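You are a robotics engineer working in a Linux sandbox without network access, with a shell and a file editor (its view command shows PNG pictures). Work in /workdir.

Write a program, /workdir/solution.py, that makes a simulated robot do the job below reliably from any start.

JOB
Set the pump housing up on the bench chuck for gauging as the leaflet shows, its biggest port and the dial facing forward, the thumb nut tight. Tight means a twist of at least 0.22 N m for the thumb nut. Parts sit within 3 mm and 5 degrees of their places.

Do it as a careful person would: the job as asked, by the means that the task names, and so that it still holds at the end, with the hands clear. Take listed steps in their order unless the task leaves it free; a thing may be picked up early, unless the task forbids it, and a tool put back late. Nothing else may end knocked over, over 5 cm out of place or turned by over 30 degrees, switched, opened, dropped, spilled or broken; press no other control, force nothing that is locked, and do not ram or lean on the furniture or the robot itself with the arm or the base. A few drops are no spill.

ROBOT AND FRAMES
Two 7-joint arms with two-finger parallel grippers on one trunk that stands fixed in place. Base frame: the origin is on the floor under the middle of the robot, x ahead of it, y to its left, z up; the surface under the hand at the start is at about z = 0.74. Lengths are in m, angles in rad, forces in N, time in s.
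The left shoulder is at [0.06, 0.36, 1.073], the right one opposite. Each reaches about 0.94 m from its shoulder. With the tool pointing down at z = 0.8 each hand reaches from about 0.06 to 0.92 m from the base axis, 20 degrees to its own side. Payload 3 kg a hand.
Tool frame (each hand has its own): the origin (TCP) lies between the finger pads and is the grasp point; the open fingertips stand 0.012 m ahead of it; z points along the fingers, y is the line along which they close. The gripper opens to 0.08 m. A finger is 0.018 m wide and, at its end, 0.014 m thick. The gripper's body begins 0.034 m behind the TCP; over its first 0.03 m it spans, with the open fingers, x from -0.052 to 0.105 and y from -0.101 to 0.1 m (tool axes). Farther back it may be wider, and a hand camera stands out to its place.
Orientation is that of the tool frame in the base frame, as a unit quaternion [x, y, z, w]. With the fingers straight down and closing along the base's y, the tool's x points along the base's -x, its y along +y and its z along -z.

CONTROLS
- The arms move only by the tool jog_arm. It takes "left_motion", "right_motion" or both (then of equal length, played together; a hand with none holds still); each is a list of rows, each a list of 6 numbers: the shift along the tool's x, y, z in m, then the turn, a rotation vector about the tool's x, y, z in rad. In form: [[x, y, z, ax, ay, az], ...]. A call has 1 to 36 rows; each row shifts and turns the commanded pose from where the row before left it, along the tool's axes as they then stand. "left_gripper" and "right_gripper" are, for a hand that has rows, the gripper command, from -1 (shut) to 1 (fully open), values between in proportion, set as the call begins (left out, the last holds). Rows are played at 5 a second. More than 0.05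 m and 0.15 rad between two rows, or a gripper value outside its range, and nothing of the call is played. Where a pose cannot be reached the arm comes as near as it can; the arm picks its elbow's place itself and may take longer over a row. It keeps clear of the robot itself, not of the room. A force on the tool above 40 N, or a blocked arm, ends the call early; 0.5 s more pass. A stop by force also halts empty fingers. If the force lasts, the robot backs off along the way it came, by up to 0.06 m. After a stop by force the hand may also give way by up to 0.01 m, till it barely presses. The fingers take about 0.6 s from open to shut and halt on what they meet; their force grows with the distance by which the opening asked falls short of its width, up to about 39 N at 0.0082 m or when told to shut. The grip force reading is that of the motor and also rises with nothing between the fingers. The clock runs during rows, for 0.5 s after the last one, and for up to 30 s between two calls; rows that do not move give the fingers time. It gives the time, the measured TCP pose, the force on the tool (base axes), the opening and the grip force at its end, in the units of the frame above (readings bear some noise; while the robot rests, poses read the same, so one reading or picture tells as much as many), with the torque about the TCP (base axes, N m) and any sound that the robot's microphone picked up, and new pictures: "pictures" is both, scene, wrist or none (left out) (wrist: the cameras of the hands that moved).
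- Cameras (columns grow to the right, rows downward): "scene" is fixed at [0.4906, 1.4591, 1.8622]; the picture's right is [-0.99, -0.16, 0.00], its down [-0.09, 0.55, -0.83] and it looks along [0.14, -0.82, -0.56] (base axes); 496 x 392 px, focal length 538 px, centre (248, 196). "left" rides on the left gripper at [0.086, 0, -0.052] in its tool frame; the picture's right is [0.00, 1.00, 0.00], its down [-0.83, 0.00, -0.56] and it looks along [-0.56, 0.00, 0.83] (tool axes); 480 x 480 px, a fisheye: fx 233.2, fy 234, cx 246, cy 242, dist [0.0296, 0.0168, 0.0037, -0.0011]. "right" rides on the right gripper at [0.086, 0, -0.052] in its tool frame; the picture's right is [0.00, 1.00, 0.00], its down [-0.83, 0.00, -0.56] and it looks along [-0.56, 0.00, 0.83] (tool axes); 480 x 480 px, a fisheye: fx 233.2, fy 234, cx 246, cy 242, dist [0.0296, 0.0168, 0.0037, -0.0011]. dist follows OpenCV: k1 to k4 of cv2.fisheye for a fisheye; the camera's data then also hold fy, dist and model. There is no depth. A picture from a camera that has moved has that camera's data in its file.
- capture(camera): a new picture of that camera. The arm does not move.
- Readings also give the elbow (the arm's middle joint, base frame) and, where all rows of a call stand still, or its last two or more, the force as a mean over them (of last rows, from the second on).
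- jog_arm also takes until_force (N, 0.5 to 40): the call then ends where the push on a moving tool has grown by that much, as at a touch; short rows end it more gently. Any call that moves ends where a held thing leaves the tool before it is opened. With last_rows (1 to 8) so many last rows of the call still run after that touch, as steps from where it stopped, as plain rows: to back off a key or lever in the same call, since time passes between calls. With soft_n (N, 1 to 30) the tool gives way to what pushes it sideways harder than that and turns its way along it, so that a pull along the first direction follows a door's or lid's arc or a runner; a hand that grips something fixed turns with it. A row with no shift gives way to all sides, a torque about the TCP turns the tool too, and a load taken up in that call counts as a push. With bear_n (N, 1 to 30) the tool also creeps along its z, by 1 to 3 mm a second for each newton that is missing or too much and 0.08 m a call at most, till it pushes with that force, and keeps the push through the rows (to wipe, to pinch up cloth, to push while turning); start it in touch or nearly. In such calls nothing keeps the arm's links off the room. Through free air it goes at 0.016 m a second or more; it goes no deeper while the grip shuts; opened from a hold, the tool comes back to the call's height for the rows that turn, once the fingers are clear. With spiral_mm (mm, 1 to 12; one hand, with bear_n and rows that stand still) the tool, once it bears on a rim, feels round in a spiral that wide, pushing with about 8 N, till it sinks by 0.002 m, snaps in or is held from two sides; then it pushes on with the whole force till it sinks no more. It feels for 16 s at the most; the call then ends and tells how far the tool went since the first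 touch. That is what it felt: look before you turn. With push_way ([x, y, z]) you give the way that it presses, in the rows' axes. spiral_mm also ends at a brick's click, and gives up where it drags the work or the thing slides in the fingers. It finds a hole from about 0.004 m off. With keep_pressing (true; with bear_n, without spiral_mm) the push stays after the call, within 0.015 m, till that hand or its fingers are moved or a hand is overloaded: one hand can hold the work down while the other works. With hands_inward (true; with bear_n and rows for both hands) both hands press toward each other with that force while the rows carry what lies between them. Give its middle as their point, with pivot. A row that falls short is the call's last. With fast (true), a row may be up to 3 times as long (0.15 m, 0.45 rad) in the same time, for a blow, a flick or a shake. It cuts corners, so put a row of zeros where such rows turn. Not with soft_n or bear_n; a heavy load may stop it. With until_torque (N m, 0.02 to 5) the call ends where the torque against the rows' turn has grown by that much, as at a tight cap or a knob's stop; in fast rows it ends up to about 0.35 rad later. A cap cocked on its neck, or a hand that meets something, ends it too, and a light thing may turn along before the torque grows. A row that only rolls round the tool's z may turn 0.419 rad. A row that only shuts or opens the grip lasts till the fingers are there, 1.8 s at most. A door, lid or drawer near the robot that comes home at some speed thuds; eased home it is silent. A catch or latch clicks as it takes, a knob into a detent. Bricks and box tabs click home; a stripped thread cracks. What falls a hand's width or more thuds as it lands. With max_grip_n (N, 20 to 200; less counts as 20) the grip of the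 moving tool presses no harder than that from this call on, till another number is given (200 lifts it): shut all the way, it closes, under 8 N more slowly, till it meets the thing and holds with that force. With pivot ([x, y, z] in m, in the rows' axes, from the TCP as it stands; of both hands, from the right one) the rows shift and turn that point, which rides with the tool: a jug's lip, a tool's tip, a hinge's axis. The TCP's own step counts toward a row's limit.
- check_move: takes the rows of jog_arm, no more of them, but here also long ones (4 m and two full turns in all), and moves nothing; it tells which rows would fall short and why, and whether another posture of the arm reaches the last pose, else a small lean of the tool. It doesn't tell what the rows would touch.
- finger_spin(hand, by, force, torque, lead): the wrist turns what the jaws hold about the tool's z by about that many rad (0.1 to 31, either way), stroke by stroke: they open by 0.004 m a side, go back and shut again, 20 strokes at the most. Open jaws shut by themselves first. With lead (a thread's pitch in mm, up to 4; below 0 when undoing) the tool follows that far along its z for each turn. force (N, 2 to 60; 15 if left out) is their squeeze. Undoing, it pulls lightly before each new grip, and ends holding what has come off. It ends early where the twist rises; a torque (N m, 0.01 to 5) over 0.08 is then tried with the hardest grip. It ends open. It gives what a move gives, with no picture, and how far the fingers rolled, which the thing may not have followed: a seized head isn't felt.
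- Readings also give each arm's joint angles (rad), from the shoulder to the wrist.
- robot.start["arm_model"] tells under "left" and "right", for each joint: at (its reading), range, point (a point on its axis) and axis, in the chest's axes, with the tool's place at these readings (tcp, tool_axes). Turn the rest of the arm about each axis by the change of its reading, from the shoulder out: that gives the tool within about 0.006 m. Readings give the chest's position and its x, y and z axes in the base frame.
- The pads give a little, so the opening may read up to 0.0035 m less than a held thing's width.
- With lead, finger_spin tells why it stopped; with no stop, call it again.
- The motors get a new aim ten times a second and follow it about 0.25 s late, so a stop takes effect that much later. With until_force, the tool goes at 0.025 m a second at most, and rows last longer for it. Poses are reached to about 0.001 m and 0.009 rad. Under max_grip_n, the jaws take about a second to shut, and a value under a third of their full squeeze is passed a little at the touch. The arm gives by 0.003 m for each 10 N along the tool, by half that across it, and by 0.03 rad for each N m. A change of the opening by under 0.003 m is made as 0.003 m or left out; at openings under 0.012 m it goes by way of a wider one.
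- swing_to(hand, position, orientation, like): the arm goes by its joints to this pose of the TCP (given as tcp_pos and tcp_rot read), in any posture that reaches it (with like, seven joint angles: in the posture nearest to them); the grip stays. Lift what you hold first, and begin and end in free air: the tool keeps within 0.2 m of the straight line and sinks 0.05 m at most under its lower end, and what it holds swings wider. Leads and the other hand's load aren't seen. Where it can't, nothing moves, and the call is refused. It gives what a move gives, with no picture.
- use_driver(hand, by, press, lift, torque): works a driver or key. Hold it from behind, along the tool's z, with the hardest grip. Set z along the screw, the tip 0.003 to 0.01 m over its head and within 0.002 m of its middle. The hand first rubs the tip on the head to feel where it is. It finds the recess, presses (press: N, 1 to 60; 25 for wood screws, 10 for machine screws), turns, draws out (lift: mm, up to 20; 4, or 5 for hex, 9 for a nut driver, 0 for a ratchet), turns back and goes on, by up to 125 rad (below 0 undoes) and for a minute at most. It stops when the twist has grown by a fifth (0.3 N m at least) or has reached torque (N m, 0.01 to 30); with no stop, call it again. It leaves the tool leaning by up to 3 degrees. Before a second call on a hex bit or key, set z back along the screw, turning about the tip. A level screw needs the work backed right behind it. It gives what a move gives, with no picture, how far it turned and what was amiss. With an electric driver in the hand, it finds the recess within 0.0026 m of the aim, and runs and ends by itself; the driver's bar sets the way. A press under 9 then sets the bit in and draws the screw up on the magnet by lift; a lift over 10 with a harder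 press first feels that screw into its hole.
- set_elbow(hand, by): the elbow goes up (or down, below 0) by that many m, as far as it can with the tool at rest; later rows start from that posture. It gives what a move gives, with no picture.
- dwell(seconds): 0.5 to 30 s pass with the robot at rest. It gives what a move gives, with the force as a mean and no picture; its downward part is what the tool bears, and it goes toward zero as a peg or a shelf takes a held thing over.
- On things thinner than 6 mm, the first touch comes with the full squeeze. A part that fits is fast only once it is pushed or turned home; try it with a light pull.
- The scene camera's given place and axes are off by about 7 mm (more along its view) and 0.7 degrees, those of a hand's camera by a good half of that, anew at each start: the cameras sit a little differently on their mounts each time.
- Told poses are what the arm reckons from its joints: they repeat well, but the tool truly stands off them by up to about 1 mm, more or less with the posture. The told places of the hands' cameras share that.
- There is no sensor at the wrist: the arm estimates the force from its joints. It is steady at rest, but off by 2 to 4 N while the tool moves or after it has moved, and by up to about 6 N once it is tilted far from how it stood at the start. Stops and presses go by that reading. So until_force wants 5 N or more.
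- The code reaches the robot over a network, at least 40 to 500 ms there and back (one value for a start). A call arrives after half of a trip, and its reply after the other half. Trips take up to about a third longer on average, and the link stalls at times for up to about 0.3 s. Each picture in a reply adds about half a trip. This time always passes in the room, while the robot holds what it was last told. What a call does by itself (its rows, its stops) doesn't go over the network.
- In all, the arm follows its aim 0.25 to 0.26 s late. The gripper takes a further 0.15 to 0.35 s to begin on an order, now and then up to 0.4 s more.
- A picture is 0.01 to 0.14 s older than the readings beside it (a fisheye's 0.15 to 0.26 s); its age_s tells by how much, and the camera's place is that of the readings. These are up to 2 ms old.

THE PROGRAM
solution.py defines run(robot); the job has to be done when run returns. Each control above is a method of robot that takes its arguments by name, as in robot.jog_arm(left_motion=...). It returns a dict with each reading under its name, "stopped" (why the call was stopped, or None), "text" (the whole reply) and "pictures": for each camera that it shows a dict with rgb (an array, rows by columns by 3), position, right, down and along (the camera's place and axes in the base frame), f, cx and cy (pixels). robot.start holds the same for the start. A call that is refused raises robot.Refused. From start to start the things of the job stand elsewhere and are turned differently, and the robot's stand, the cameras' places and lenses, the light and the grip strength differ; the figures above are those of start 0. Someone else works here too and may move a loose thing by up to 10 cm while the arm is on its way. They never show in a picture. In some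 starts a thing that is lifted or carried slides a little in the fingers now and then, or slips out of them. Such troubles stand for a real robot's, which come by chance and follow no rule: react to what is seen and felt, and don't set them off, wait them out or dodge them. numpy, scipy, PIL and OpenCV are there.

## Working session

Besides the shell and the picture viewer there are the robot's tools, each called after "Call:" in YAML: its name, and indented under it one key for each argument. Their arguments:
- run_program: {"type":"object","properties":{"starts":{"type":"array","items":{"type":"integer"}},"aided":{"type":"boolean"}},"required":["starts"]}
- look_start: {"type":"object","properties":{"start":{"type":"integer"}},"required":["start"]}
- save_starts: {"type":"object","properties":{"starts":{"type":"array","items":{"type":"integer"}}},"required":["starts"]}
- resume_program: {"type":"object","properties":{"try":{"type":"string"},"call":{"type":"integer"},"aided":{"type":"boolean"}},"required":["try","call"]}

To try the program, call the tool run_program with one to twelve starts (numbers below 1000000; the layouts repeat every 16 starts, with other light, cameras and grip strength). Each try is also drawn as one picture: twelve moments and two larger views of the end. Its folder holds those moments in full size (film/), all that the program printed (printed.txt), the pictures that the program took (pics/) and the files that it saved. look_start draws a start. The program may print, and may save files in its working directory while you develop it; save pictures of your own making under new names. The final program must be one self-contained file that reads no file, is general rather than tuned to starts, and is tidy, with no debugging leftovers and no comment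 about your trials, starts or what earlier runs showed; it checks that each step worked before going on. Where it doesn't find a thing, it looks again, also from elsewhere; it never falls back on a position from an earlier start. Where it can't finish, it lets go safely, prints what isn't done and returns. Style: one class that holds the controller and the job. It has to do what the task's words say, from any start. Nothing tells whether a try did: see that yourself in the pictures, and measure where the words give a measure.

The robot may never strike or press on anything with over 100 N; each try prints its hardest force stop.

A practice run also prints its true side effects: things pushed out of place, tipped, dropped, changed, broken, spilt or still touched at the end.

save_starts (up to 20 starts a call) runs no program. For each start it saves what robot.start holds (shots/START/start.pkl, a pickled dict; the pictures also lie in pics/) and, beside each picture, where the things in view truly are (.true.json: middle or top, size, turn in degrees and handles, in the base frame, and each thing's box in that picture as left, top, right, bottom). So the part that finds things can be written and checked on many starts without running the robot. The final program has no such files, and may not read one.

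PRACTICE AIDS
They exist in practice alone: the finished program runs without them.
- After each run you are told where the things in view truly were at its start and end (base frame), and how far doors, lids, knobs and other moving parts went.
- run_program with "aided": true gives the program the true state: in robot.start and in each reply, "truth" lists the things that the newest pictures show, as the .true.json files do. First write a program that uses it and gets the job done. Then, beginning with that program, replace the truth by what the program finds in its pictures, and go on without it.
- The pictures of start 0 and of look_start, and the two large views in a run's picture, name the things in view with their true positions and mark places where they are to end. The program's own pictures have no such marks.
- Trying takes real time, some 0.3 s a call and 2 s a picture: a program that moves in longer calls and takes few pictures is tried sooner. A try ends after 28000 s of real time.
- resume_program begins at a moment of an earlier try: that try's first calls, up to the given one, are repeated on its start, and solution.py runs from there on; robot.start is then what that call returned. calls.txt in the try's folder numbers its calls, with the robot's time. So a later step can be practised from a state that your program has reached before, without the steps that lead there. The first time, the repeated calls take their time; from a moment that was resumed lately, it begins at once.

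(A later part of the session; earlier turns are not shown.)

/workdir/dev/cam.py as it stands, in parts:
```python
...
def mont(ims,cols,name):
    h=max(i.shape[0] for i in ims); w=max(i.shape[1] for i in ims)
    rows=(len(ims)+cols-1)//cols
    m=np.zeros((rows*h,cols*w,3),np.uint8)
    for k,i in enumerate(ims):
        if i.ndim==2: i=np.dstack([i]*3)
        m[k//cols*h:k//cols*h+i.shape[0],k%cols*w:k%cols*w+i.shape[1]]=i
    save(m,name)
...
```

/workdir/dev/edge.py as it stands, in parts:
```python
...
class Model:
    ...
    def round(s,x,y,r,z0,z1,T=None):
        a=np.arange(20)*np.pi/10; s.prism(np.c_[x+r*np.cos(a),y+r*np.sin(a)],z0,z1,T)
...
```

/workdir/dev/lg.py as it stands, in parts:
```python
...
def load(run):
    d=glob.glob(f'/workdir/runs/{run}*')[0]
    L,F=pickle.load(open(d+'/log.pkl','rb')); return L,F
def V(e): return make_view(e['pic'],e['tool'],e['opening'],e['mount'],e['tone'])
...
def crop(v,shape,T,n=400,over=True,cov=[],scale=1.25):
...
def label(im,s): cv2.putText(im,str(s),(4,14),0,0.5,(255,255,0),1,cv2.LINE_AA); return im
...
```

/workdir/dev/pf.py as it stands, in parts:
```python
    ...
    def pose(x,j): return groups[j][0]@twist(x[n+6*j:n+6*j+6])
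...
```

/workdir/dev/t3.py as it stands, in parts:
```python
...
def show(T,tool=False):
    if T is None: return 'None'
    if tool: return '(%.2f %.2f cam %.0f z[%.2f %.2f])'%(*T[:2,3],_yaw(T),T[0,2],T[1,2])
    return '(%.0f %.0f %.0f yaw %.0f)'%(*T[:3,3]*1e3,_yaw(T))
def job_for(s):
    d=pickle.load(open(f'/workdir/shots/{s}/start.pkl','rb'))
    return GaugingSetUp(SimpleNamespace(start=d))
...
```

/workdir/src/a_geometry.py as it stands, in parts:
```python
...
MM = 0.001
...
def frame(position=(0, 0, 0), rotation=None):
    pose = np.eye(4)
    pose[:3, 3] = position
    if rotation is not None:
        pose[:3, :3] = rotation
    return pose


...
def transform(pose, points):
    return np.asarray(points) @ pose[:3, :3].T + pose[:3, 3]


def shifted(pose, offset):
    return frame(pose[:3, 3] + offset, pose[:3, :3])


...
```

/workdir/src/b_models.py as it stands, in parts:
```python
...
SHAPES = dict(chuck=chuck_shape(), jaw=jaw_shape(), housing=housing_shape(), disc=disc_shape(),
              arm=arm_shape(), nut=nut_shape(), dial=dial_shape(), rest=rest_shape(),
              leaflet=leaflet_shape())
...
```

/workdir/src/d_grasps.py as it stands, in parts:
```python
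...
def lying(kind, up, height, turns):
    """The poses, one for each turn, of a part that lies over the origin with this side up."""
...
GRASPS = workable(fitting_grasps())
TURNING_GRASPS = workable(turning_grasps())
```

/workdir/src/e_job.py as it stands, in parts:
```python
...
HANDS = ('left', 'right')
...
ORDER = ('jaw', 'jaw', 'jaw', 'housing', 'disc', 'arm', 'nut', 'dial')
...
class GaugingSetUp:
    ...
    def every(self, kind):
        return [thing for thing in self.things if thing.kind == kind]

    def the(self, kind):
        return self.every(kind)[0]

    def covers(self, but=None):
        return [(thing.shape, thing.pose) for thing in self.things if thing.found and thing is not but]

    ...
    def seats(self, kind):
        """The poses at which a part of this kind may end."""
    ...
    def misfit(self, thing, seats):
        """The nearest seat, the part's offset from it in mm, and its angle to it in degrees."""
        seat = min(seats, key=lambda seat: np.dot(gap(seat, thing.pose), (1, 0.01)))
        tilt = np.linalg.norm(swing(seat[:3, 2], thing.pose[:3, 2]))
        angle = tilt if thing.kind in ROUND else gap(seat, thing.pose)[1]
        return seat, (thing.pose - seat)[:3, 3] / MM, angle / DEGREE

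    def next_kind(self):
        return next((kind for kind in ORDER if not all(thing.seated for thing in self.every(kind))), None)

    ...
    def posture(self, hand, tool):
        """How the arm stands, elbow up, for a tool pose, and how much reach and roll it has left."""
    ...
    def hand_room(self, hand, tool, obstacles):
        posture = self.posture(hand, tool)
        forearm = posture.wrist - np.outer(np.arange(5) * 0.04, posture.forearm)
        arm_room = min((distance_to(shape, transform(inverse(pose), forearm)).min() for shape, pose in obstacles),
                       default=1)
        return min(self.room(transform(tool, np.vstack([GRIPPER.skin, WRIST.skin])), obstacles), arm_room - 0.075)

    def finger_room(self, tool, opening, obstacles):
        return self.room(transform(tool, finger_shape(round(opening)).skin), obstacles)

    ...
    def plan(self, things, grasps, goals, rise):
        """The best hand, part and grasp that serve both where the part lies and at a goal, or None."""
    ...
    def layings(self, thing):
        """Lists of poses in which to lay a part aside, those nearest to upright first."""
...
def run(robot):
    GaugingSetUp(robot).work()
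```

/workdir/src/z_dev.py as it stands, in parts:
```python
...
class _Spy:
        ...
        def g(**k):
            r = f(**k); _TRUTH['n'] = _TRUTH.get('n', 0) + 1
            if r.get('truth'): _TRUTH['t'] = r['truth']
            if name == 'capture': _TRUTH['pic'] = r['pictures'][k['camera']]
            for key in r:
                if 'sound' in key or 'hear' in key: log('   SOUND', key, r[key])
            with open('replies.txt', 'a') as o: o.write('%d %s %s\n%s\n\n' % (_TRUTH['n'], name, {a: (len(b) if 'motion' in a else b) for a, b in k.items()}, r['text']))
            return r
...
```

```bash
cd /workdir; for s in 37 38; do echo == $s; grep -v "view " runs/016_start$s/log.txt | grep -vE "^ +(held|base|hover)" | cut -c1-200 | awk '!/cannot get/ || !c++' | tail -32; done
```

```text
== 37
PLAN jaw left True 0.8 pick (0.694 0.147 0.757 cam 93 z[0.01 -0.17]) place (0.776 -0.006 0.829 cam 120 z[0.09 -0.15]) t 140.6
 approach 0.82 (694.5 140.9 739.6 yaw 93.2 up[0.0 0.1 1.00]) truth [0.694, 0.147, 0.754] yaw -87.0 tilt 0 d [ 0.1  0.9 -0.3]
 approach 0.0 (691.8 131.8 739.8 yaw 91.3 up[0.0 0.1 1.00]) truth [0.644, 0.169, 0.754] yaw -69.0 tilt 0 d [ 47.6 -30.2  -0.2]
  LOST jaw fallen False
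SETBACK something has been moved t 146.9
   leads jaw 0.80/0.84 0.52/0.55 0.37/0.38 0.11/0.32 0.16/0.24
  found jaw 0.8 (646.4 162.9 739.1 yaw 110.8 up[-0.0 0.2 1.00]) truth [0.644, 0.169, 0.754] yaw -69.0 tilt 0 d [-0.   0.3 -0.9]
  judge jaw False [-76.86 142.24 -73.15 | -0.0 0.1 110.7] truth [0.644, 0.169, 0.754] yaw -69.0 tilt 0 d [-0.   0.3 -0.9]
PLAN jaw left True 0.85 pick (0.712 0.220 0.756 cam 130 z[-0.22 0.26]) place (0.726 0.021 0.829 cam 0 z[0.34 0.00]) t 151.8
 approach 0.73 (713.8 217.4 739.1 yaw 129.3 up[-0.0 0.0 1.00]) truth [0.71, 0.222, 0.754] yaw -51.0 tilt 0 d [-0.6  0.7 -0.8]
 approach 0.77 (714.2 217.1 738.8 yaw 129.2 up[-0.0 0.1 1.00]) truth [0.71, 0.222, 0.754] yaw -51.0 tilt 0 d [-0.2  0.5 -1.1]
 gripped 20.7 33.3 [-0.19 -0.10 0.78 | -0.4 -0.3 0.3]
   stopped: stopped in row 7 (left hand): the held thing left the tool; the commanded pose is now the measured o
  LOST jaw fallen True
SETBACK the top jaw slipped out of the fingers t 174.7
   leads jaw 0.00/0.76 0.00/0.54 0.00/0.62 0.00/0.62 0.00/0.54
   leads jaw 0.66/0.79 0.29/0.53 0.30/0.53 0.10/0.54 0.00/0.53
  found jaw 0.66 (778.8 53.3 829.6 yaw -119.5 up[3.8 -0.8 -1.00]) truth [0.775, 0.046, 0.827] yaw 60.0 tilt 0 d [  1.4   1.1 -11.6]
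  judge jaw False [55.54 32.64 17.39 | -89.3 152.8 -3.9] truth [0.775, 0.046, 0.827] yaw 60.0 tilt 0 d [  1.4   1.1 -11.6]
PLAN jaw left True 0.86 pick (0.645 0.166 0.756 cam 111 z[-0.12 0.32]) place (0.726 0.021 0.829 cam 0 z[0.34 0.00]) t 191.6
 approach 0.77 (646.8 163.2 738.9 yaw 110.8 up[-0.0 0.2 1.00]) truth [0.644, 0.169, 0.754] yaw -69.0 tilt 0 d [ 0.3  0.7 -1. ]
 approach 0.72 (646.7 163.1 739.0 yaw 111.3 up[-0.0 0.3 1.00]) truth [0.644, 0.169, 0.754] yaw -69.0 tilt 0 d [ 0.2  0.6 -1. ]
 gripped 20.7 32.9 [-0.07 0.06 -0.07 | 0.1 -0.2 -0.0]
   stopped: stopped in row 4 (left hand): the held thing left the tool; the commanded pose is now the measured o
  LOST jaw fallen True
SETBACK the top jaw slipped out of the fingers t 216.3
   leads jaw 0.00/0.77 0.00/0.61 0.00/0.63 0.00/0.61 0.00/0.56
   leads jaw 0.19/0.26 0.53/0.56 0.58/0.63 0.41/0.55 0.54/0.56
   leads jaw 0.68/0.68 0.13/0.13 0.41/0.46 0.52/0.55 0.00/0.00
  found jaw 0.68 (664.6 80.1 748.5 yaw -99.1 up[-56.6 9.1 -0.01]) truth [0.65, 0.075, 0.75] yaw 81.0 tilt 90 d [-0.4  0.5 -1.8]
  judge jaw False [-58.72 59.46 -63.70 | 66.1 -75.8 -76.8] truth [0.65, 0.075, 0.75] yaw 81.0 tilt 90 d [-0.4  0.5 -1.8]
SETBACK the fingers cannot get at the top jaw t 243.6
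== 38
   leads dial 0.65/0.73 0.45/0.48 0.05/0.05 0.06/0.38 0.17/0.20
  found dial 0.65 (824.4 -288.3 822.2 yaw 16.5 up[-0.2 -0.0 1.00]) truth [0.824, -0.288, 0.802] yaw -74.0 tilt 0 d [-0.1 -0.5 -2.1]
   leads rest 0.94/0.95 0.94/0.95 0.67/0.68 0.67/0.68 0.91/0.91
  found rest 0.94 (824.8 -287.8 738.5 yaw -162.9 up[-0.1 0.0 1.00]) 
   leads jaw 0.86/0.86 0.85/0.85 0.82/0.83 0.56/0.57 0.62/0.62
  found jaw 0.86 (607.2 185.1 739.0 yaw 95.4 up[0.0 0.0 1.00]) truth [0.607, 0.191, 0.754] yaw -85.0 tilt 0 d [-0.4  0.9 -0.9]
  judge jaw False [-115.76 164.34 -73.06 | 0.0 -0.1 95.5] truth [0.607, 0.191, 0.754] yaw -85.0 tilt 0 d [-0.4  0.9 -0.9]
   leads jaw 0.85/0.85 0.82/0.83 0.56/0.57 0.62/0.62 0.46/0.48
  found jaw 0.85 (655.3 225.4 739.9 yaw 72.1 up[0.1 0.0 1.00]) truth [0.657, 0.231, 0.754] yaw -108.0 tilt 0 d [ 0.5  1.  -0. ]
  judge jaw False [-67.68 204.69 -72.20 | 0.0 -0.0 72.1] truth [0.657, 0.231, 0.754] yaw -108.0 tilt 0 d [ 0.5  1.  -0. ]
   leads jaw 0.82/0.82 0.62/0.62 0.05/0.49 0.41/0.44 0.39/0.39
  found jaw 0.82 (779.2 146.9 740.1 yaw 91.7 up[0.0 0.1 1.00]) truth [0.779, 0.153, 0.754] yaw -88.0 tilt 0 d [0.  0.8 0.1]
  judge jaw False [0.69 94.14 -72.03 | -0.1 -0.0 -148.2] truth [0.779, 0.153, 0.754] yaw -88.0 tilt 0 d [0.  0.8 0.1]
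   leads nut 0.85/0.85 0.00/0.37 0.00/0.38 0.00/0.37 0.00/0.36
  found nut 0.85 (741.8 -355.2 738.8 yaw -0.0 up[-0.0 -0.0 1.00]) truth [0.742, -0.356, 0.754] yaw -96.0 tilt 0 d [-0.2  0.8 -1.2]
PLAN jaw left True 0.49 pick (0.657 0.231 0.757 cam -108 z[-0.05 -0.17]) place (0.775 0.047 0.829 cam 60 z[0.09 0.15]) t 63.6
 approach 0.88 (654.8 225.1 739.7 yaw 71.5 up[0.1 0.0 1.00]) truth [0.657, 0.231, 0.754] yaw -108.0 tilt 0 d [ 0.   0.7 -0.2]
 approach 0.84 (654.8 225.8 739.7 yaw 71.4 up[0.1 0.0 1.00]) truth [0.657, 0.231, 0.754] yaw -108.0 tilt 0 d [-0.   1.4 -0.2]
 gripped 20.6 29.0 [0.26 0.27 0.64 | -0.1 -0.4 -0.0]
  down [0.04 -0.16 -0.30 | -0.3 -0.1 -0.2] [-2.1, 1.9, 5.3]
  press {} [0.04 -0.26 -0.30 | -0.3 -0.1 -0.2] [-3.5, 2.7, 9.1]
  released 0.85 0.0 (778.8 52.6 812.8 yaw -120.6 up[-0.1 -0.4 1.00])
  judge jaw True [0.27 -0.16 0.69 | 0.4 -0.2 -0.6] truth [0.775, 0.046, 0.827] yaw 60.0 tilt 0 d [ 0.3  0.5 -0.2]
PLAN jaw left True 0.87 pick (0.607 0.188 0.756 cam 95 z[-0.03 0.34]) place (0.726 0.021 0.829 cam -0 z[0.34 0.00]) t 125.3
 approach 0.76 (607.0 184.6 738.9 yaw 95.6 up[0.0 0.0 1.00]) truth [0.607, 0.191, 0.754] yaw -85.0 tilt 0 d [-0.6  0.5 -1. ]
 approach 0.78 (606.8 184.9 739.1 yaw 95.4 up[0.0 0.1 1.00]) truth [0.607, 0.191, 0.754] yaw -85.0 tilt 0 d [-0.8  0.8 -0.9]
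 gripped 20.6 29.1 [-0.35 0.26 -0.16 | -0.1 0.4 0.1]
  down [0.23 0.18 0.81 | 0.1 -0.1 -0.0] [-0.1, -0.2, 3.5]
  press {} [0.23 0.14 0.81 | -0.0 -0.1 -0.1] [-1.5, 0.8, 8.6]
  released 0.76 0.0 (721.5 20.9 810.7 yaw -0.0 up[1.5 -0.6 1.00])
  judge jaw True [-1.47 0.12 -1.42 | 0.6 1.5 0.0] truth [0.73, 0.02, 0.827] yaw -180.0 tilt 0 d [-1.2  0.7 -2.4]
SETBACK the fingers cannot get at the top jaw t 153.1
```

```bash
cd /workdir; for s in 45; do echo == $s; grep -v "view " runs/016_start$s/log.txt | cut -c1-200 | awk '!/cannot get/ || !c++' | tail -34; done; grep -B3 -A3 "travel failed" runs/016_start42/log.txt | cut -c1-260
```

```text
== 45
    base housing 0.82 [-0.40 0.10 0.73 | -0.2 0.0 0.3]
  hover [-0.28 -0.11 0.98 | -0.3 -0.1 -0.0]
  down [0.82 0.10 1.97 | 0.2 -0.0 -0.1] [-0.4, 0.5, -2.6]
  press {} [0.69 0.12 1.57 | 0.1 0.1 -0.1] [1.3, 0.0, 6.8]
  released 0.73 0.0 (760.0 19.7 861.4 yaw -0.2 up[-0.6 1.1 1.00])
  judge disc True [-0.25 -0.38 -1.33 | -1.2 -0.6 -0.1] truth [0.76, 0.021, 0.899] yaw -93.0 tilt 0 d [-0.4 -0.6 -2.8]
PLAN arm right True 2.09 pick (0.745 -0.169 0.756 cam -85 z[-0.01 0.17]) place (0.760 -0.008 0.982 cam -90 z[0.00 0.17]) t 260.4
 approach 0.83 (749.9 -238.2 738.6 yaw 94.6 up[0.0 -0.1 1.00]) truth [0.746, -0.19, 0.747] yaw -85.0 tilt 0 d [ 0.  -0.2 -1.3]
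 approach 0.84 (750.6 -237.8 737.9 yaw 94.4 up[0.1 -0.3 1.00]) truth [0.746, -0.19, 0.747] yaw -85.0 tilt 0 d [ 0.9  0.3 -1.8]
 gripped 25.5 36.6 [0.65 -0.68 0.65 | -0.1 0.1 -0.0]
  held 0.68 [-0.08 -0.48 -1.45 | 0.3 0.0 0.1] 25.5
  held 0.71 [-0.11 -0.49 -1.46 | 0.2 0.1 0.1] 25.5
    base chuck 0.39 [-0.44 0.65 0.23 | 0.2 0.1 0.1]
  hover [0.02 0.36 8.28 | 0.1 -0.1 0.0]
  held 0.69 [-0.24 -0.50 -1.34 | 0.3 0.0 0.1] 25.5
    base chuck 0.38 [0.49 0.71 0.60 | 0.1 -0.1 0.2]
  hover [0.10 -0.53 -1.02 | 0.2 -0.2 0.0]
  down [0.01 0.60 -0.74 | -0.1 -0.3 0.0] [0.7, 0.8, 0.1]
  press {} [0.09 0.56 -3.26 | -0.6 -0.1 -0.1] [-1.4, -0.2, 7.4]
  released 0.84 0.0 (760.8 -76.4 963.6 yaw 90.1 up[-1.5 2.7 1.00])
  judge arm True [0.93 0.66 -1.01 | -2.7 -1.5 0.2] truth [0.76, -0.028, 0.97] yaw -90.0 tilt 3 d [ 0.6  0.2 -1.7]
PLAN nut right True 0.39 pick (0.665 -0.198 0.760 cam -90 z[0.00 -0.00]) place (0.760 -0.077 1.000 cam -90 z[-0.00 -0.00]) t 293.1
 approach 0.63 (664.9 -198.1 738.6 yaw -0.0 up[-0.0 0.1 1.00]) truth [0.665, -0.198, 0.754] yaw -80.0 tilt 0 d [-0.1 -0.1 -1.4]
 approach 0.67 (664.7 -198.1 739.4 yaw -0.0 up[-0.0 0.1 1.00]) truth [0.665, -0.198, 0.754] yaw -80.0 tilt 0 d [-0.3 -0.1 -0.6]
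 gripped 32.9 36.9 [-0.43 -0.25 0.02 | -0.1 -0.3 -0.4]
  held 0.6 [0.11 0.49 -0.34 | -0.2 0.3 -0.0] 32.9
   stopped: stopped in row 8 (right hand): the held thing left the tool; the commanded pose is now the measured 
  LOST nut fallen True
SETBACK the thumb nut slipped out of the fingers t 314.0
   leads nut 0.00/0.80 0.00/0.76 0.00/0.74 0.00/0.57 0.00/0.59
   leads nut 0.77/0.80 0.55/0.58
  found nut 0.77 (517.4 -326.2 767.5 yaw 180.0 up[2.0 0.4 -1.00]) truth [0.518, -0.326, 0.754] yaw -34.0 tilt 180 d [-0.1 -0.1 -0.5]
  judge nut False [-242.50 -249.22 -211.16 | -45.9 171.9 -0.2] truth [0.518, -0.326, 0.754] yaw -34.0 tilt 180 d [-0.1 -0.1 -0.5]
SETBACK the fingers cannot get at the thumb nut t 326.1
  released 0.6 0.0 (760.3 -78.7 979.2 yaw 15.1 up[-0.5 2.0 1.00])
  judge nut True [0.07 -2.07 -0.05 | -2.0 -0.6 0.0] truth [0.76, -0.077, 0.993] yaw -109.0 tilt 0 d [ 0.1 -1.2  0.2]
PLAN dial right True 2.15 pick (0.823 -0.166 0.828 cam -169 z[0.11 0.29]) place (0.759 0.019 1.017 cam 178 z[0.17 0.25]) t 553.5
   travel failed False (0.818 -0.179 0.871 cam -169 z[0.11 0.29]) (0.759 -0.074 1.044 cam -77 z[-0.00 0.00]) [0.194, 0.768, 0.335, 1.028, -0.232, 1.379, -1.321]
SETBACK the hand did not get to the dial gauge t 555.9
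PLAN dial right True 2.7 pick (0.824 -0.166 0.827 cam 104 z[-0.12 0.49]) place (0.760 0.019 1.016 cam 90 z[-0.00 0.50]) t 555.9
      view 61 call 195
```

```bash
cd /workdir/dev; cat > st2.py <<'E'
from lg import *
def state(run,k=-1,fix={}):
    L,F=load(run); e=L[k]; job=job_for(int(run.split('start')[1])%16)
    for kind,P in e['things']:
        th=[t for t in job.every(kind) if not t.found][0]; th.pose=P.copy(); th.found=True
    job.bench=job.the('chuck').pose[2,3]; job.hand=e['hand']; job.nut_tight=True
    for kind in ORDER:
        for t in job.every(kind):
            if t.found and not t.seated and kind==job.next_kind():
                if np.linalg.norm(job.misfit(t,job.seats(kind))[1])<3: t.seated=True
    places=np.array([P[:2,3] for _,P in L[16]['things']])
    grid = job.the('chuck').pose[:2, 3] + np.mgrid[-0.28:0.11:0.04, -0.48:0.49:0.04].reshape(2, -1).T
    job.spots = grid[((grid > places.min(0) - 0.01) & (grid < places.max(0) + 0.01)).all(1)]
    return job
def why(job,hand,thing,g,pose,rise):
    tool=pose@g.pose; raised=shifted(tool,Z*rise*MM); ob=job.covers(thing); backed=tool@frame(Z*-0.025)
    if tool[2,2]>-0.15: return 'up'
    p=job.posture(hand,tool); q=job.posture(hand,raised)
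    if min(p.spare_reach,q.spare_reach)<0.008: return 'reach'
    if min(p.spare_roll,q.spare_roll)<0.04: return 'roll'
    if min(p.bend,q.bend)<0.15: return 'bend'
    if min(job.finger_room(a,g.opening,ob) for a in (tool,backed))<0.0015: return 'finger'
    if min(job.hand_room(hand,a,ob) for a in (tool,backed,raised))<0.004: return 'body'
    return 'ok'
def census(job,thing,grasps,pose,rise):
    import collections
    return {h:dict(collections.Counter(why(job,h,thing,g,pose,rise) for g in grasps)) for h in HANDS}
if __name__=='__main__':
    job=state('016_start38')
    th=[t for t in job.every('jaw') if not t.seated and t.pose[2,3]<0.76][0]
    for t in job.every('jaw'):
        if t is not th and not t.seated: t.pose=job.misfit(t,job.seats('jaw'))[0]; t.seated=True
    print(show(th.pose),[t.seated for t in job.every('jaw')],len(GRASPS['jaw']),len(job.spots))
    print('pick',census(job,th,GRASPS['jaw'],th.pose,30)); print('seat',census(job,th,GRASPS['jaw'],job.seats('jaw')[0],20))
    job=state('016_start45'); th=job.the('nut'); th.pose=shifted(lying('nut',-Z,job.bench,[0])[0],(0.5174,-0.326,0)); th.found=True
    G=GRASPS['nut']+TURNING_GRASPS['nut']; print('nut',len(G),census(job,th,G,th.pose,30))
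    print(sorted({round(np.degrees(np.arccos(-g.pose[2,2]))) for g in G}))
    print(sorted({round(np.degrees(np.arccos(-(th.pose@g.pose)[2,2]))) for g in G if why(job,'right',th,g,th.pose,30)=='ok'}))
    for goals in job.layings(th): print(len(goals),show(goals[0]),goals[0][2,:3],job.plan([th],G,goals,20) is not None)
    job=state('016_start37'); th=[t for t in job.every('jaw') if not t.found][0]
    th.pose=shifted(lying('jaw',Y,job.bench,[0])[0],(0,0,0)); 
    for up in (Y,-Y):
      for d in range(0,360,3):
        P=lying('jaw',up,job.bench,[d])[0]
        if abs((_y:=np.degrees(np.arctan2(P[1,0],P[0,0])))+99)<1.5 and P[0,2]<0: th.pose=shifted(P,(0.65,0.075,0))
    th.found=True; print(show(th.pose),th.pose[:3,2])
    G=GRASPS['jaw']+TURNING_GRASPS['jaw']; print('jaw',len(G),census(job,th,G,th.pose,30))
    for goals in job.layings(th): print(len(goals),show(goals[0]),goals[0][2,:3],job.plan([th],G,goals,20) is not None)
E
python3 st2.py
```

```text
(779 147 740 yaw 92) [True, True, False] 792 133
pick {'left': {'up': 416, 'reach': 136, 'roll': 20, 'finger': 72, 'body': 148}, 'right': {'up': 416, 'reach': 376}}
seat {'left': {'up': 416, 'reach': 208, 'roll': 40, 'finger': 112, 'ok': 16}, 'right': {'up': 416, 'reach': 312, 'body': 32, 'finger': 24, 'ok': 8}}
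nut 1752 {'left': {'up': 936, 'reach': 594, 'roll': 30, 'finger': 180, 'bend': 12}, 'right': {'up': 936, 'finger': 736, 'roll': 52, 'bend': 28}}
[0, 10, 20, 30, 40, 50, 60, 70, 80, 90, 100, 110, 120, 130, 140, 150, 160, 170, 180]
[]
24 (600 -220 739 yaw 0) [0. 0. 1.] False
24 (614 -220 755 yaw 0) [1. 0. 0.] False
24 (600 -220 767 yaw 180) [ 0.  0. -1.] False
(665 80 749 yaw -99) [-0.988  0.156  0.   ]
jaw 1130 {'left': {'up': 969, 'finger': 113, 'roll': 14, 'reach': 20, 'body': 7, 'ok': 3, 'bend': 4}, 'right': {'up': 969, 'finger': 51, 'roll': 20, 'reach': 80, 'body': 5, 'ok': 5}}
36 (600 221 739 yaw 0) [0. 0. 1.] False
72 (614 221 757 yaw 0) [1. 0. 0.] False
36 (586 214 749 yaw 90) [0. 1. 0.] True
36 (611 221 760 yaw 180) [ 0.301  0.    -0.954] False
```

```bash
cd /workdir/dev; cat > v3.py <<'E'
from st2 import *
job=state('016_start38')
th=[t for t in job.every('jaw') if not t.seated and t.pose[2,3]<0.76][0]
for t in job.every('jaw'):
    if t is not th and not t.seated: t.pose=job.misfit(t,job.seats('jaw'))[0]; t.seated=True
for t in job.things: print(t.kind,show(t.pose))
for g in GRASPS['jaw']:
    if g.cost<0.05:
        w=why(job,'left',th,g,th.pose,30); tool=th.pose@g.pose
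        if w in('body','reach','roll') and tool[2,2]<-0.7:
            p=job.posture('left',tool)
            print(w,show(tool,True),'reach %.3f roll %.2f'%(p.spare_reach,p.spare_roll),[(t.kind,round(job.hand_room('left',tool,[(t.shape,t.pose)]),3)) for t in job.things if t is not th and job.hand_room('left',tool,[(t.shape,t.pose)])<0.012])
E
python3 v3.py; grep -h "found nut\|found dial\|found disc\|found arm" ../runs/01[0-6]*/log.txt | grep -v "tilt 0" | cut -c1-170; grep -h -A4 "SETBACK the.*slipped" ../runs/016_start{42,44,56}/log.txt | grep -v "view " | cut -c1-170
```

```text
chuck (760 21 739 yaw -0)
leaflet (856 55 742 yaw 0)
housing (812 394 739 yaw 22)
disc (636 -132 739 yaw -0)
arm (742 -288 739 yaw 105)
dial (824 -288 822 yaw 16)
rest (825 -288 738 yaw -163)
jaw (723 20 813 yaw -0)
jaw (779 53 812 yaw -120)
jaw (779 147 740 yaw 92)
nut (742 -355 739 yaw -0)
reach (0.78 0.15 cam -88 z[-0.02 0.64]) reach -0.010 roll -0.09 [('chuck', np.float64(-0.03)), ('leaflet', np.float64(-0.021)), ('housing', np.float64(-0.021)), ('disc', np.float64(-0.021)), ('arm', np.float64(-0.021)), ('dial', np.float64(-0.021)), ('rest', np.float64(-0.021)), ('jaw', np.float64(-0.021)), ('jaw', np.float64(-0.021)), ('nut', np.float64(-0.021))]
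reach (0.78 0.15 cam 92 z[-0.02 0.64]) reach -0.010 roll 2.68 [('chuck', np.float64(-0.015)), ('leaflet', np.float64(-0.011)), ('housing', np.float64(0.009)), ('disc', np.float64(0.009)), ('arm', np.float64(0.009)), ('dial', np.float64(0.009)), ('rest', np.float64(0.009)), ('jaw', np.float64(0.005)), ('jaw', np.float64(-0.005)), ('nut', np.float64(0.009))]
reach (0.78 0.15 cam -88 z[-0.02 0.50]) reach 0.007 roll -0.10 [('chuck', np.float64(-0.035)), ('leaflet', np.float64(-0.008)), ('housing', np.float64(-0.001)), ('disc', np.float64(-0.001)), ('arm', np.float64(-0.001)), ('dial', np.float64(-0.001)), ('rest', np.float64(-0.001)), ('jaw', np.float64(-0.001)), ('jaw', np.float64(-0.004)), ('nut', np.float64(-0.001))]
reach (0.78 0.15 cam 92 z[-0.02 0.50]) reach 0.007 roll 2.68 [('chuck', np.float64(-0.009)), ('leaflet', np.float64(-0.008)), ('jaw', np.float64(-0.003))]
roll (0.78 0.15 cam -88 z[-0.01 0.34]) reach 0.023 roll -0.05 [('chuck', np.float64(-0.032)), ('leaflet', np.float64(-0.005)), ('jaw', np.float64(0.002))]
body (0.78 0.15 cam -88 z[-0.01 0.17]) reach 0.038 roll 0.05 [('chuck', np.float64(-0.034)), ('leaflet', np.float64(-0.002)), ('jaw', np.float64(-0.008))]
body (0.78 0.15 cam 92 z[-0.01 0.17]) reach 0.038 roll 2.54 [('chuck', np.float64(0.011)), ('leaflet', np.float64(-0.002)), ('jaw', np.float64(0.012))]
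body (0.78 0.15 cam -88 z[-0.00 -0.00]) reach 0.050 roll 0.20 [('chuck', np.float64(-0.014)), ('leaflet', np.float64(-0.0)), ('jaw', np.float64(-0.005))]
body (0.78 0.15 cam 92 z[-0.00 -0.00]) reach 0.050 roll 2.39 [('leaflet', np.float64(-0.0))]
body (0.78 0.15 cam -88 z[0.01 -0.17]) reach 0.058 roll 0.39 [('chuck', np.float64(0.001)), ('leaflet', np.float64(-0.001)), ('jaw', np.float64(-0.003))]
body (0.78 0.15 cam 92 z[0.01 -0.17]) reach 0.058 roll 2.20 [('leaflet', np.float64(-0.001))]
  found arm 0.74 (602.9 -241.4 741.6 yaw 64.9 up[-1.1 1.1 1.00]) truth [0.624, -0.198, 0.747] yaw -115.0 tilt 180 d [-0.8  0.4  1.2]
  found arm 0.79 (601.6 -242.9 742.0 yaw 62.3 up[-2.4 1.7 1.00]) truth [0.624, -0.201, 0.747] yaw -118.0 tilt 180 d [-0.3  1.1  1.7]
  found nut 0.77 (517.4 -326.2 767.5 yaw 180.0 up[2.0 0.4 -1.00]) truth [0.518, -0.326, 0.754] yaw -34.0 tilt 180 d [-0.1 -0.1 -0.5]
SETBACK the top jaw slipped out of the fingers t 145.4
   leads jaw 0.00/0.77 0.00/0.77 0.00/0.83 0.00/0.64
   leads jaw 0.00/0.00 0.82/0.86 0.40/0.56 0.37/0.52 0.27/0.53
--
SETBACK the thumb nut slipped out of the fingers t 435.1
   leads nut 0.00/0.58 0.00/0.61 0.00/0.62 0.00/0.57 0.00/0.32
   leads nut 0.16/0.61 0.04/0.34 0.26/0.31 0.15/0.32 0.28/0.41
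--
SETBACK the pump housing slipped out of the fingers t 218.7
   leads housing 0.00/0.74 0.00/0.66 0.00/0.58 0.00/0.56 0.00/0.72
   leads housing 0.75/0.77 0.51/0.52 0.51/0.52 0.50/0.52 0.45/0.46
--
SETBACK the pump housing slipped out of the fingers t 262.8
   leads housing 0.00/0.78 0.00/0.56 0.00/0.54 0.00/0.51 0.00/0.50
   leads housing 0.77/0.78 0.51/0.51 0.53/0.56 0.49/0.50 0.44/0.44
--
SETBACK the dial gauge slipped out of the fingers t 624.7
   leads dial 0.00/0.63 0.00/0.55 0.00/0.44 0.00/0.40 0.00/0.45
   leads dial 0.65/0.72 0.47/0.52 0.01/0.31 0.04/0.30 0.01/0.27
```

```bash
cd /workdir/dev; grep -h "judge arm\|inspect arm" ../runs/015_start8/log.txt | cut -c1-170; grep -h "^leaflet\|found leaflet" ../runs/01[56]*/log.txt | grep found | cut -c1-70; cat > v4.py <<'E'
from lg import *
L,F=load('015_start8'); fs=[f for f in F if f[1]=='arm']
for i,(k,_,T,sc) in enumerate(fs):
    t=[t for t in L[k]['truth'] if t['name']=='gauge arm']
    print(i,k,round(sc,2),t and t[0]['tilt'],round(np.linalg.norm(transform(T,SHAPES['arm'].centre)-V(L[k]).camera[:3,3]),3))
E
python3 v4.py
```

```text
  judge arm False [-157.03 -165.22 -223.45 | -0.8 -1.4 -25.1] truth [0.624, -0.198, 0.747] yaw -115.0 tilt 180 d [-0.8  0.4  1.2]
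  judge arm False [-158.35 -166.64 -223.08 | -1.1 -2.8 -27.7] truth [0.624, -0.201, 0.747] yaw -118.0 tilt 180 d [-0.3  1.1  1.7]
  judge arm True [0.32 0.26 -0.84 | -2.3 -0.8 0.0] truth [0.76, -0.028, 0.97] yaw -90.0 tilt 177 d [ 0.1  0.5 -0.7]
inspect arm 0.66 [ 0.07  0.17 -0.79] 1.0
  found leaflet 0.94 (973.9 212.5 741.3 yaw -12.1 up[0.3 -0.2 1.00]) t
  found leaflet 0.89 (894.0 70.4 743.5 yaw 0.2 up[0.5 -0.3 1.00]) trut
  found leaflet 0.87 (964.5 162.0 743.1 yaw 2.9 up[0.3 0.1 1.00]) trut
  found leaflet 0.97 (958.1 91.9 743.3 yaw -16.1 up[0.6 -0.1 1.00]) tr
  found leaflet 0.98 (927.1 48.8 743.3 yaw 7.9 up[0.6 -0.1 1.00]) trut
  found leaflet 0.95 (990.2 198.3 743.4 yaw -6.5 up[0.4 -0.1 1.00]) tr
  found leaflet 0.97 (937.7 112.4 742.8 yaw 12.1 up[0.4 0.1 1.00]) tru
  found leaflet 0.96 (955.2 236.2 743.9 yaw -19.6 up[0.7 -0.4 1.00]) t
  found leaflet 0.97 (978.5 202.0 743.1 yaw 6.3 up[0.5 -0.1 1.00]) tru
  found leaflet 0.92 (856.2 54.6 741.7 yaw 0.5 up[0.4 -0.4 1.00]) trut
  found leaflet 0.94 (906.3 29.6 743.1 yaw 18.9 up[0.4 -0.1 1.00]) tru
  found leaflet 0.94 (990.3 197.7 741.8 yaw -6.6 up[0.3 -0.0 1.00]) tr
  found leaflet 0.98 (973.2 153.6 744.5 yaw 0.5 up[0.6 -0.2 1.00]) tru
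  found leaflet 0.96 (974.1 110.2 743.5 yaw 4.3 up[0.3 -0.0 1.00]) tru
  found leaflet 0.95 (962.6 154.7 742.8 yaw 5.9 up[0.4 -0.2 1.00]) tru
  found leaflet 0.95 (901.7 217.1 743.2 yaw -1.5 up[0.6 -0.2 1.00]) tr
  found leaflet 0.96 (928.2 231.1 743.7 yaw -12.1 up[0.8 -0.3 1.00]) t
  found leaflet 0.96 (990.2 196.9 744.6 yaw -6.6 up[0.7 -0.3 1.00]) tr
0 39 0.88 0 0.254
1 40 0.88 0 0.218
2 41 0.85 0 0.359
3 43 0.87 0 0.257
4 44 0.86 0 0.223
5 45 0.85 0 0.201
6 49 0.84 0 0.23
7 50 0.88 0 0.161
8 51 0.75 0 0.134
9 54 0.82 180 0.221
10 55 0.84 180 0.152
11 56 0.82 180 0.124
12 59 0.82 180 0.22
13 60 0.84 180 0.152
14 61 0.8 180 0.123
15 62 0.78 179 0.124
16 63 0.79 178 0.124
```

```bash
cd /workdir/dev; python3 -c "
from lg import *
L,F=load('015_start8'); fs=[f for f in F if f[1]=='arm']; ims=[]
for i in (6,7,8,9,10,11):
    k,_,T,sc=fs[i]; ims.append(label(crop(V(L[k]),SHAPES['arm'],T,460,False,[],1.05),f'{i} '+('normal' if i<9 else 'flipped')))
mont(ims,3,'a')"
```

```text
(no output)
```

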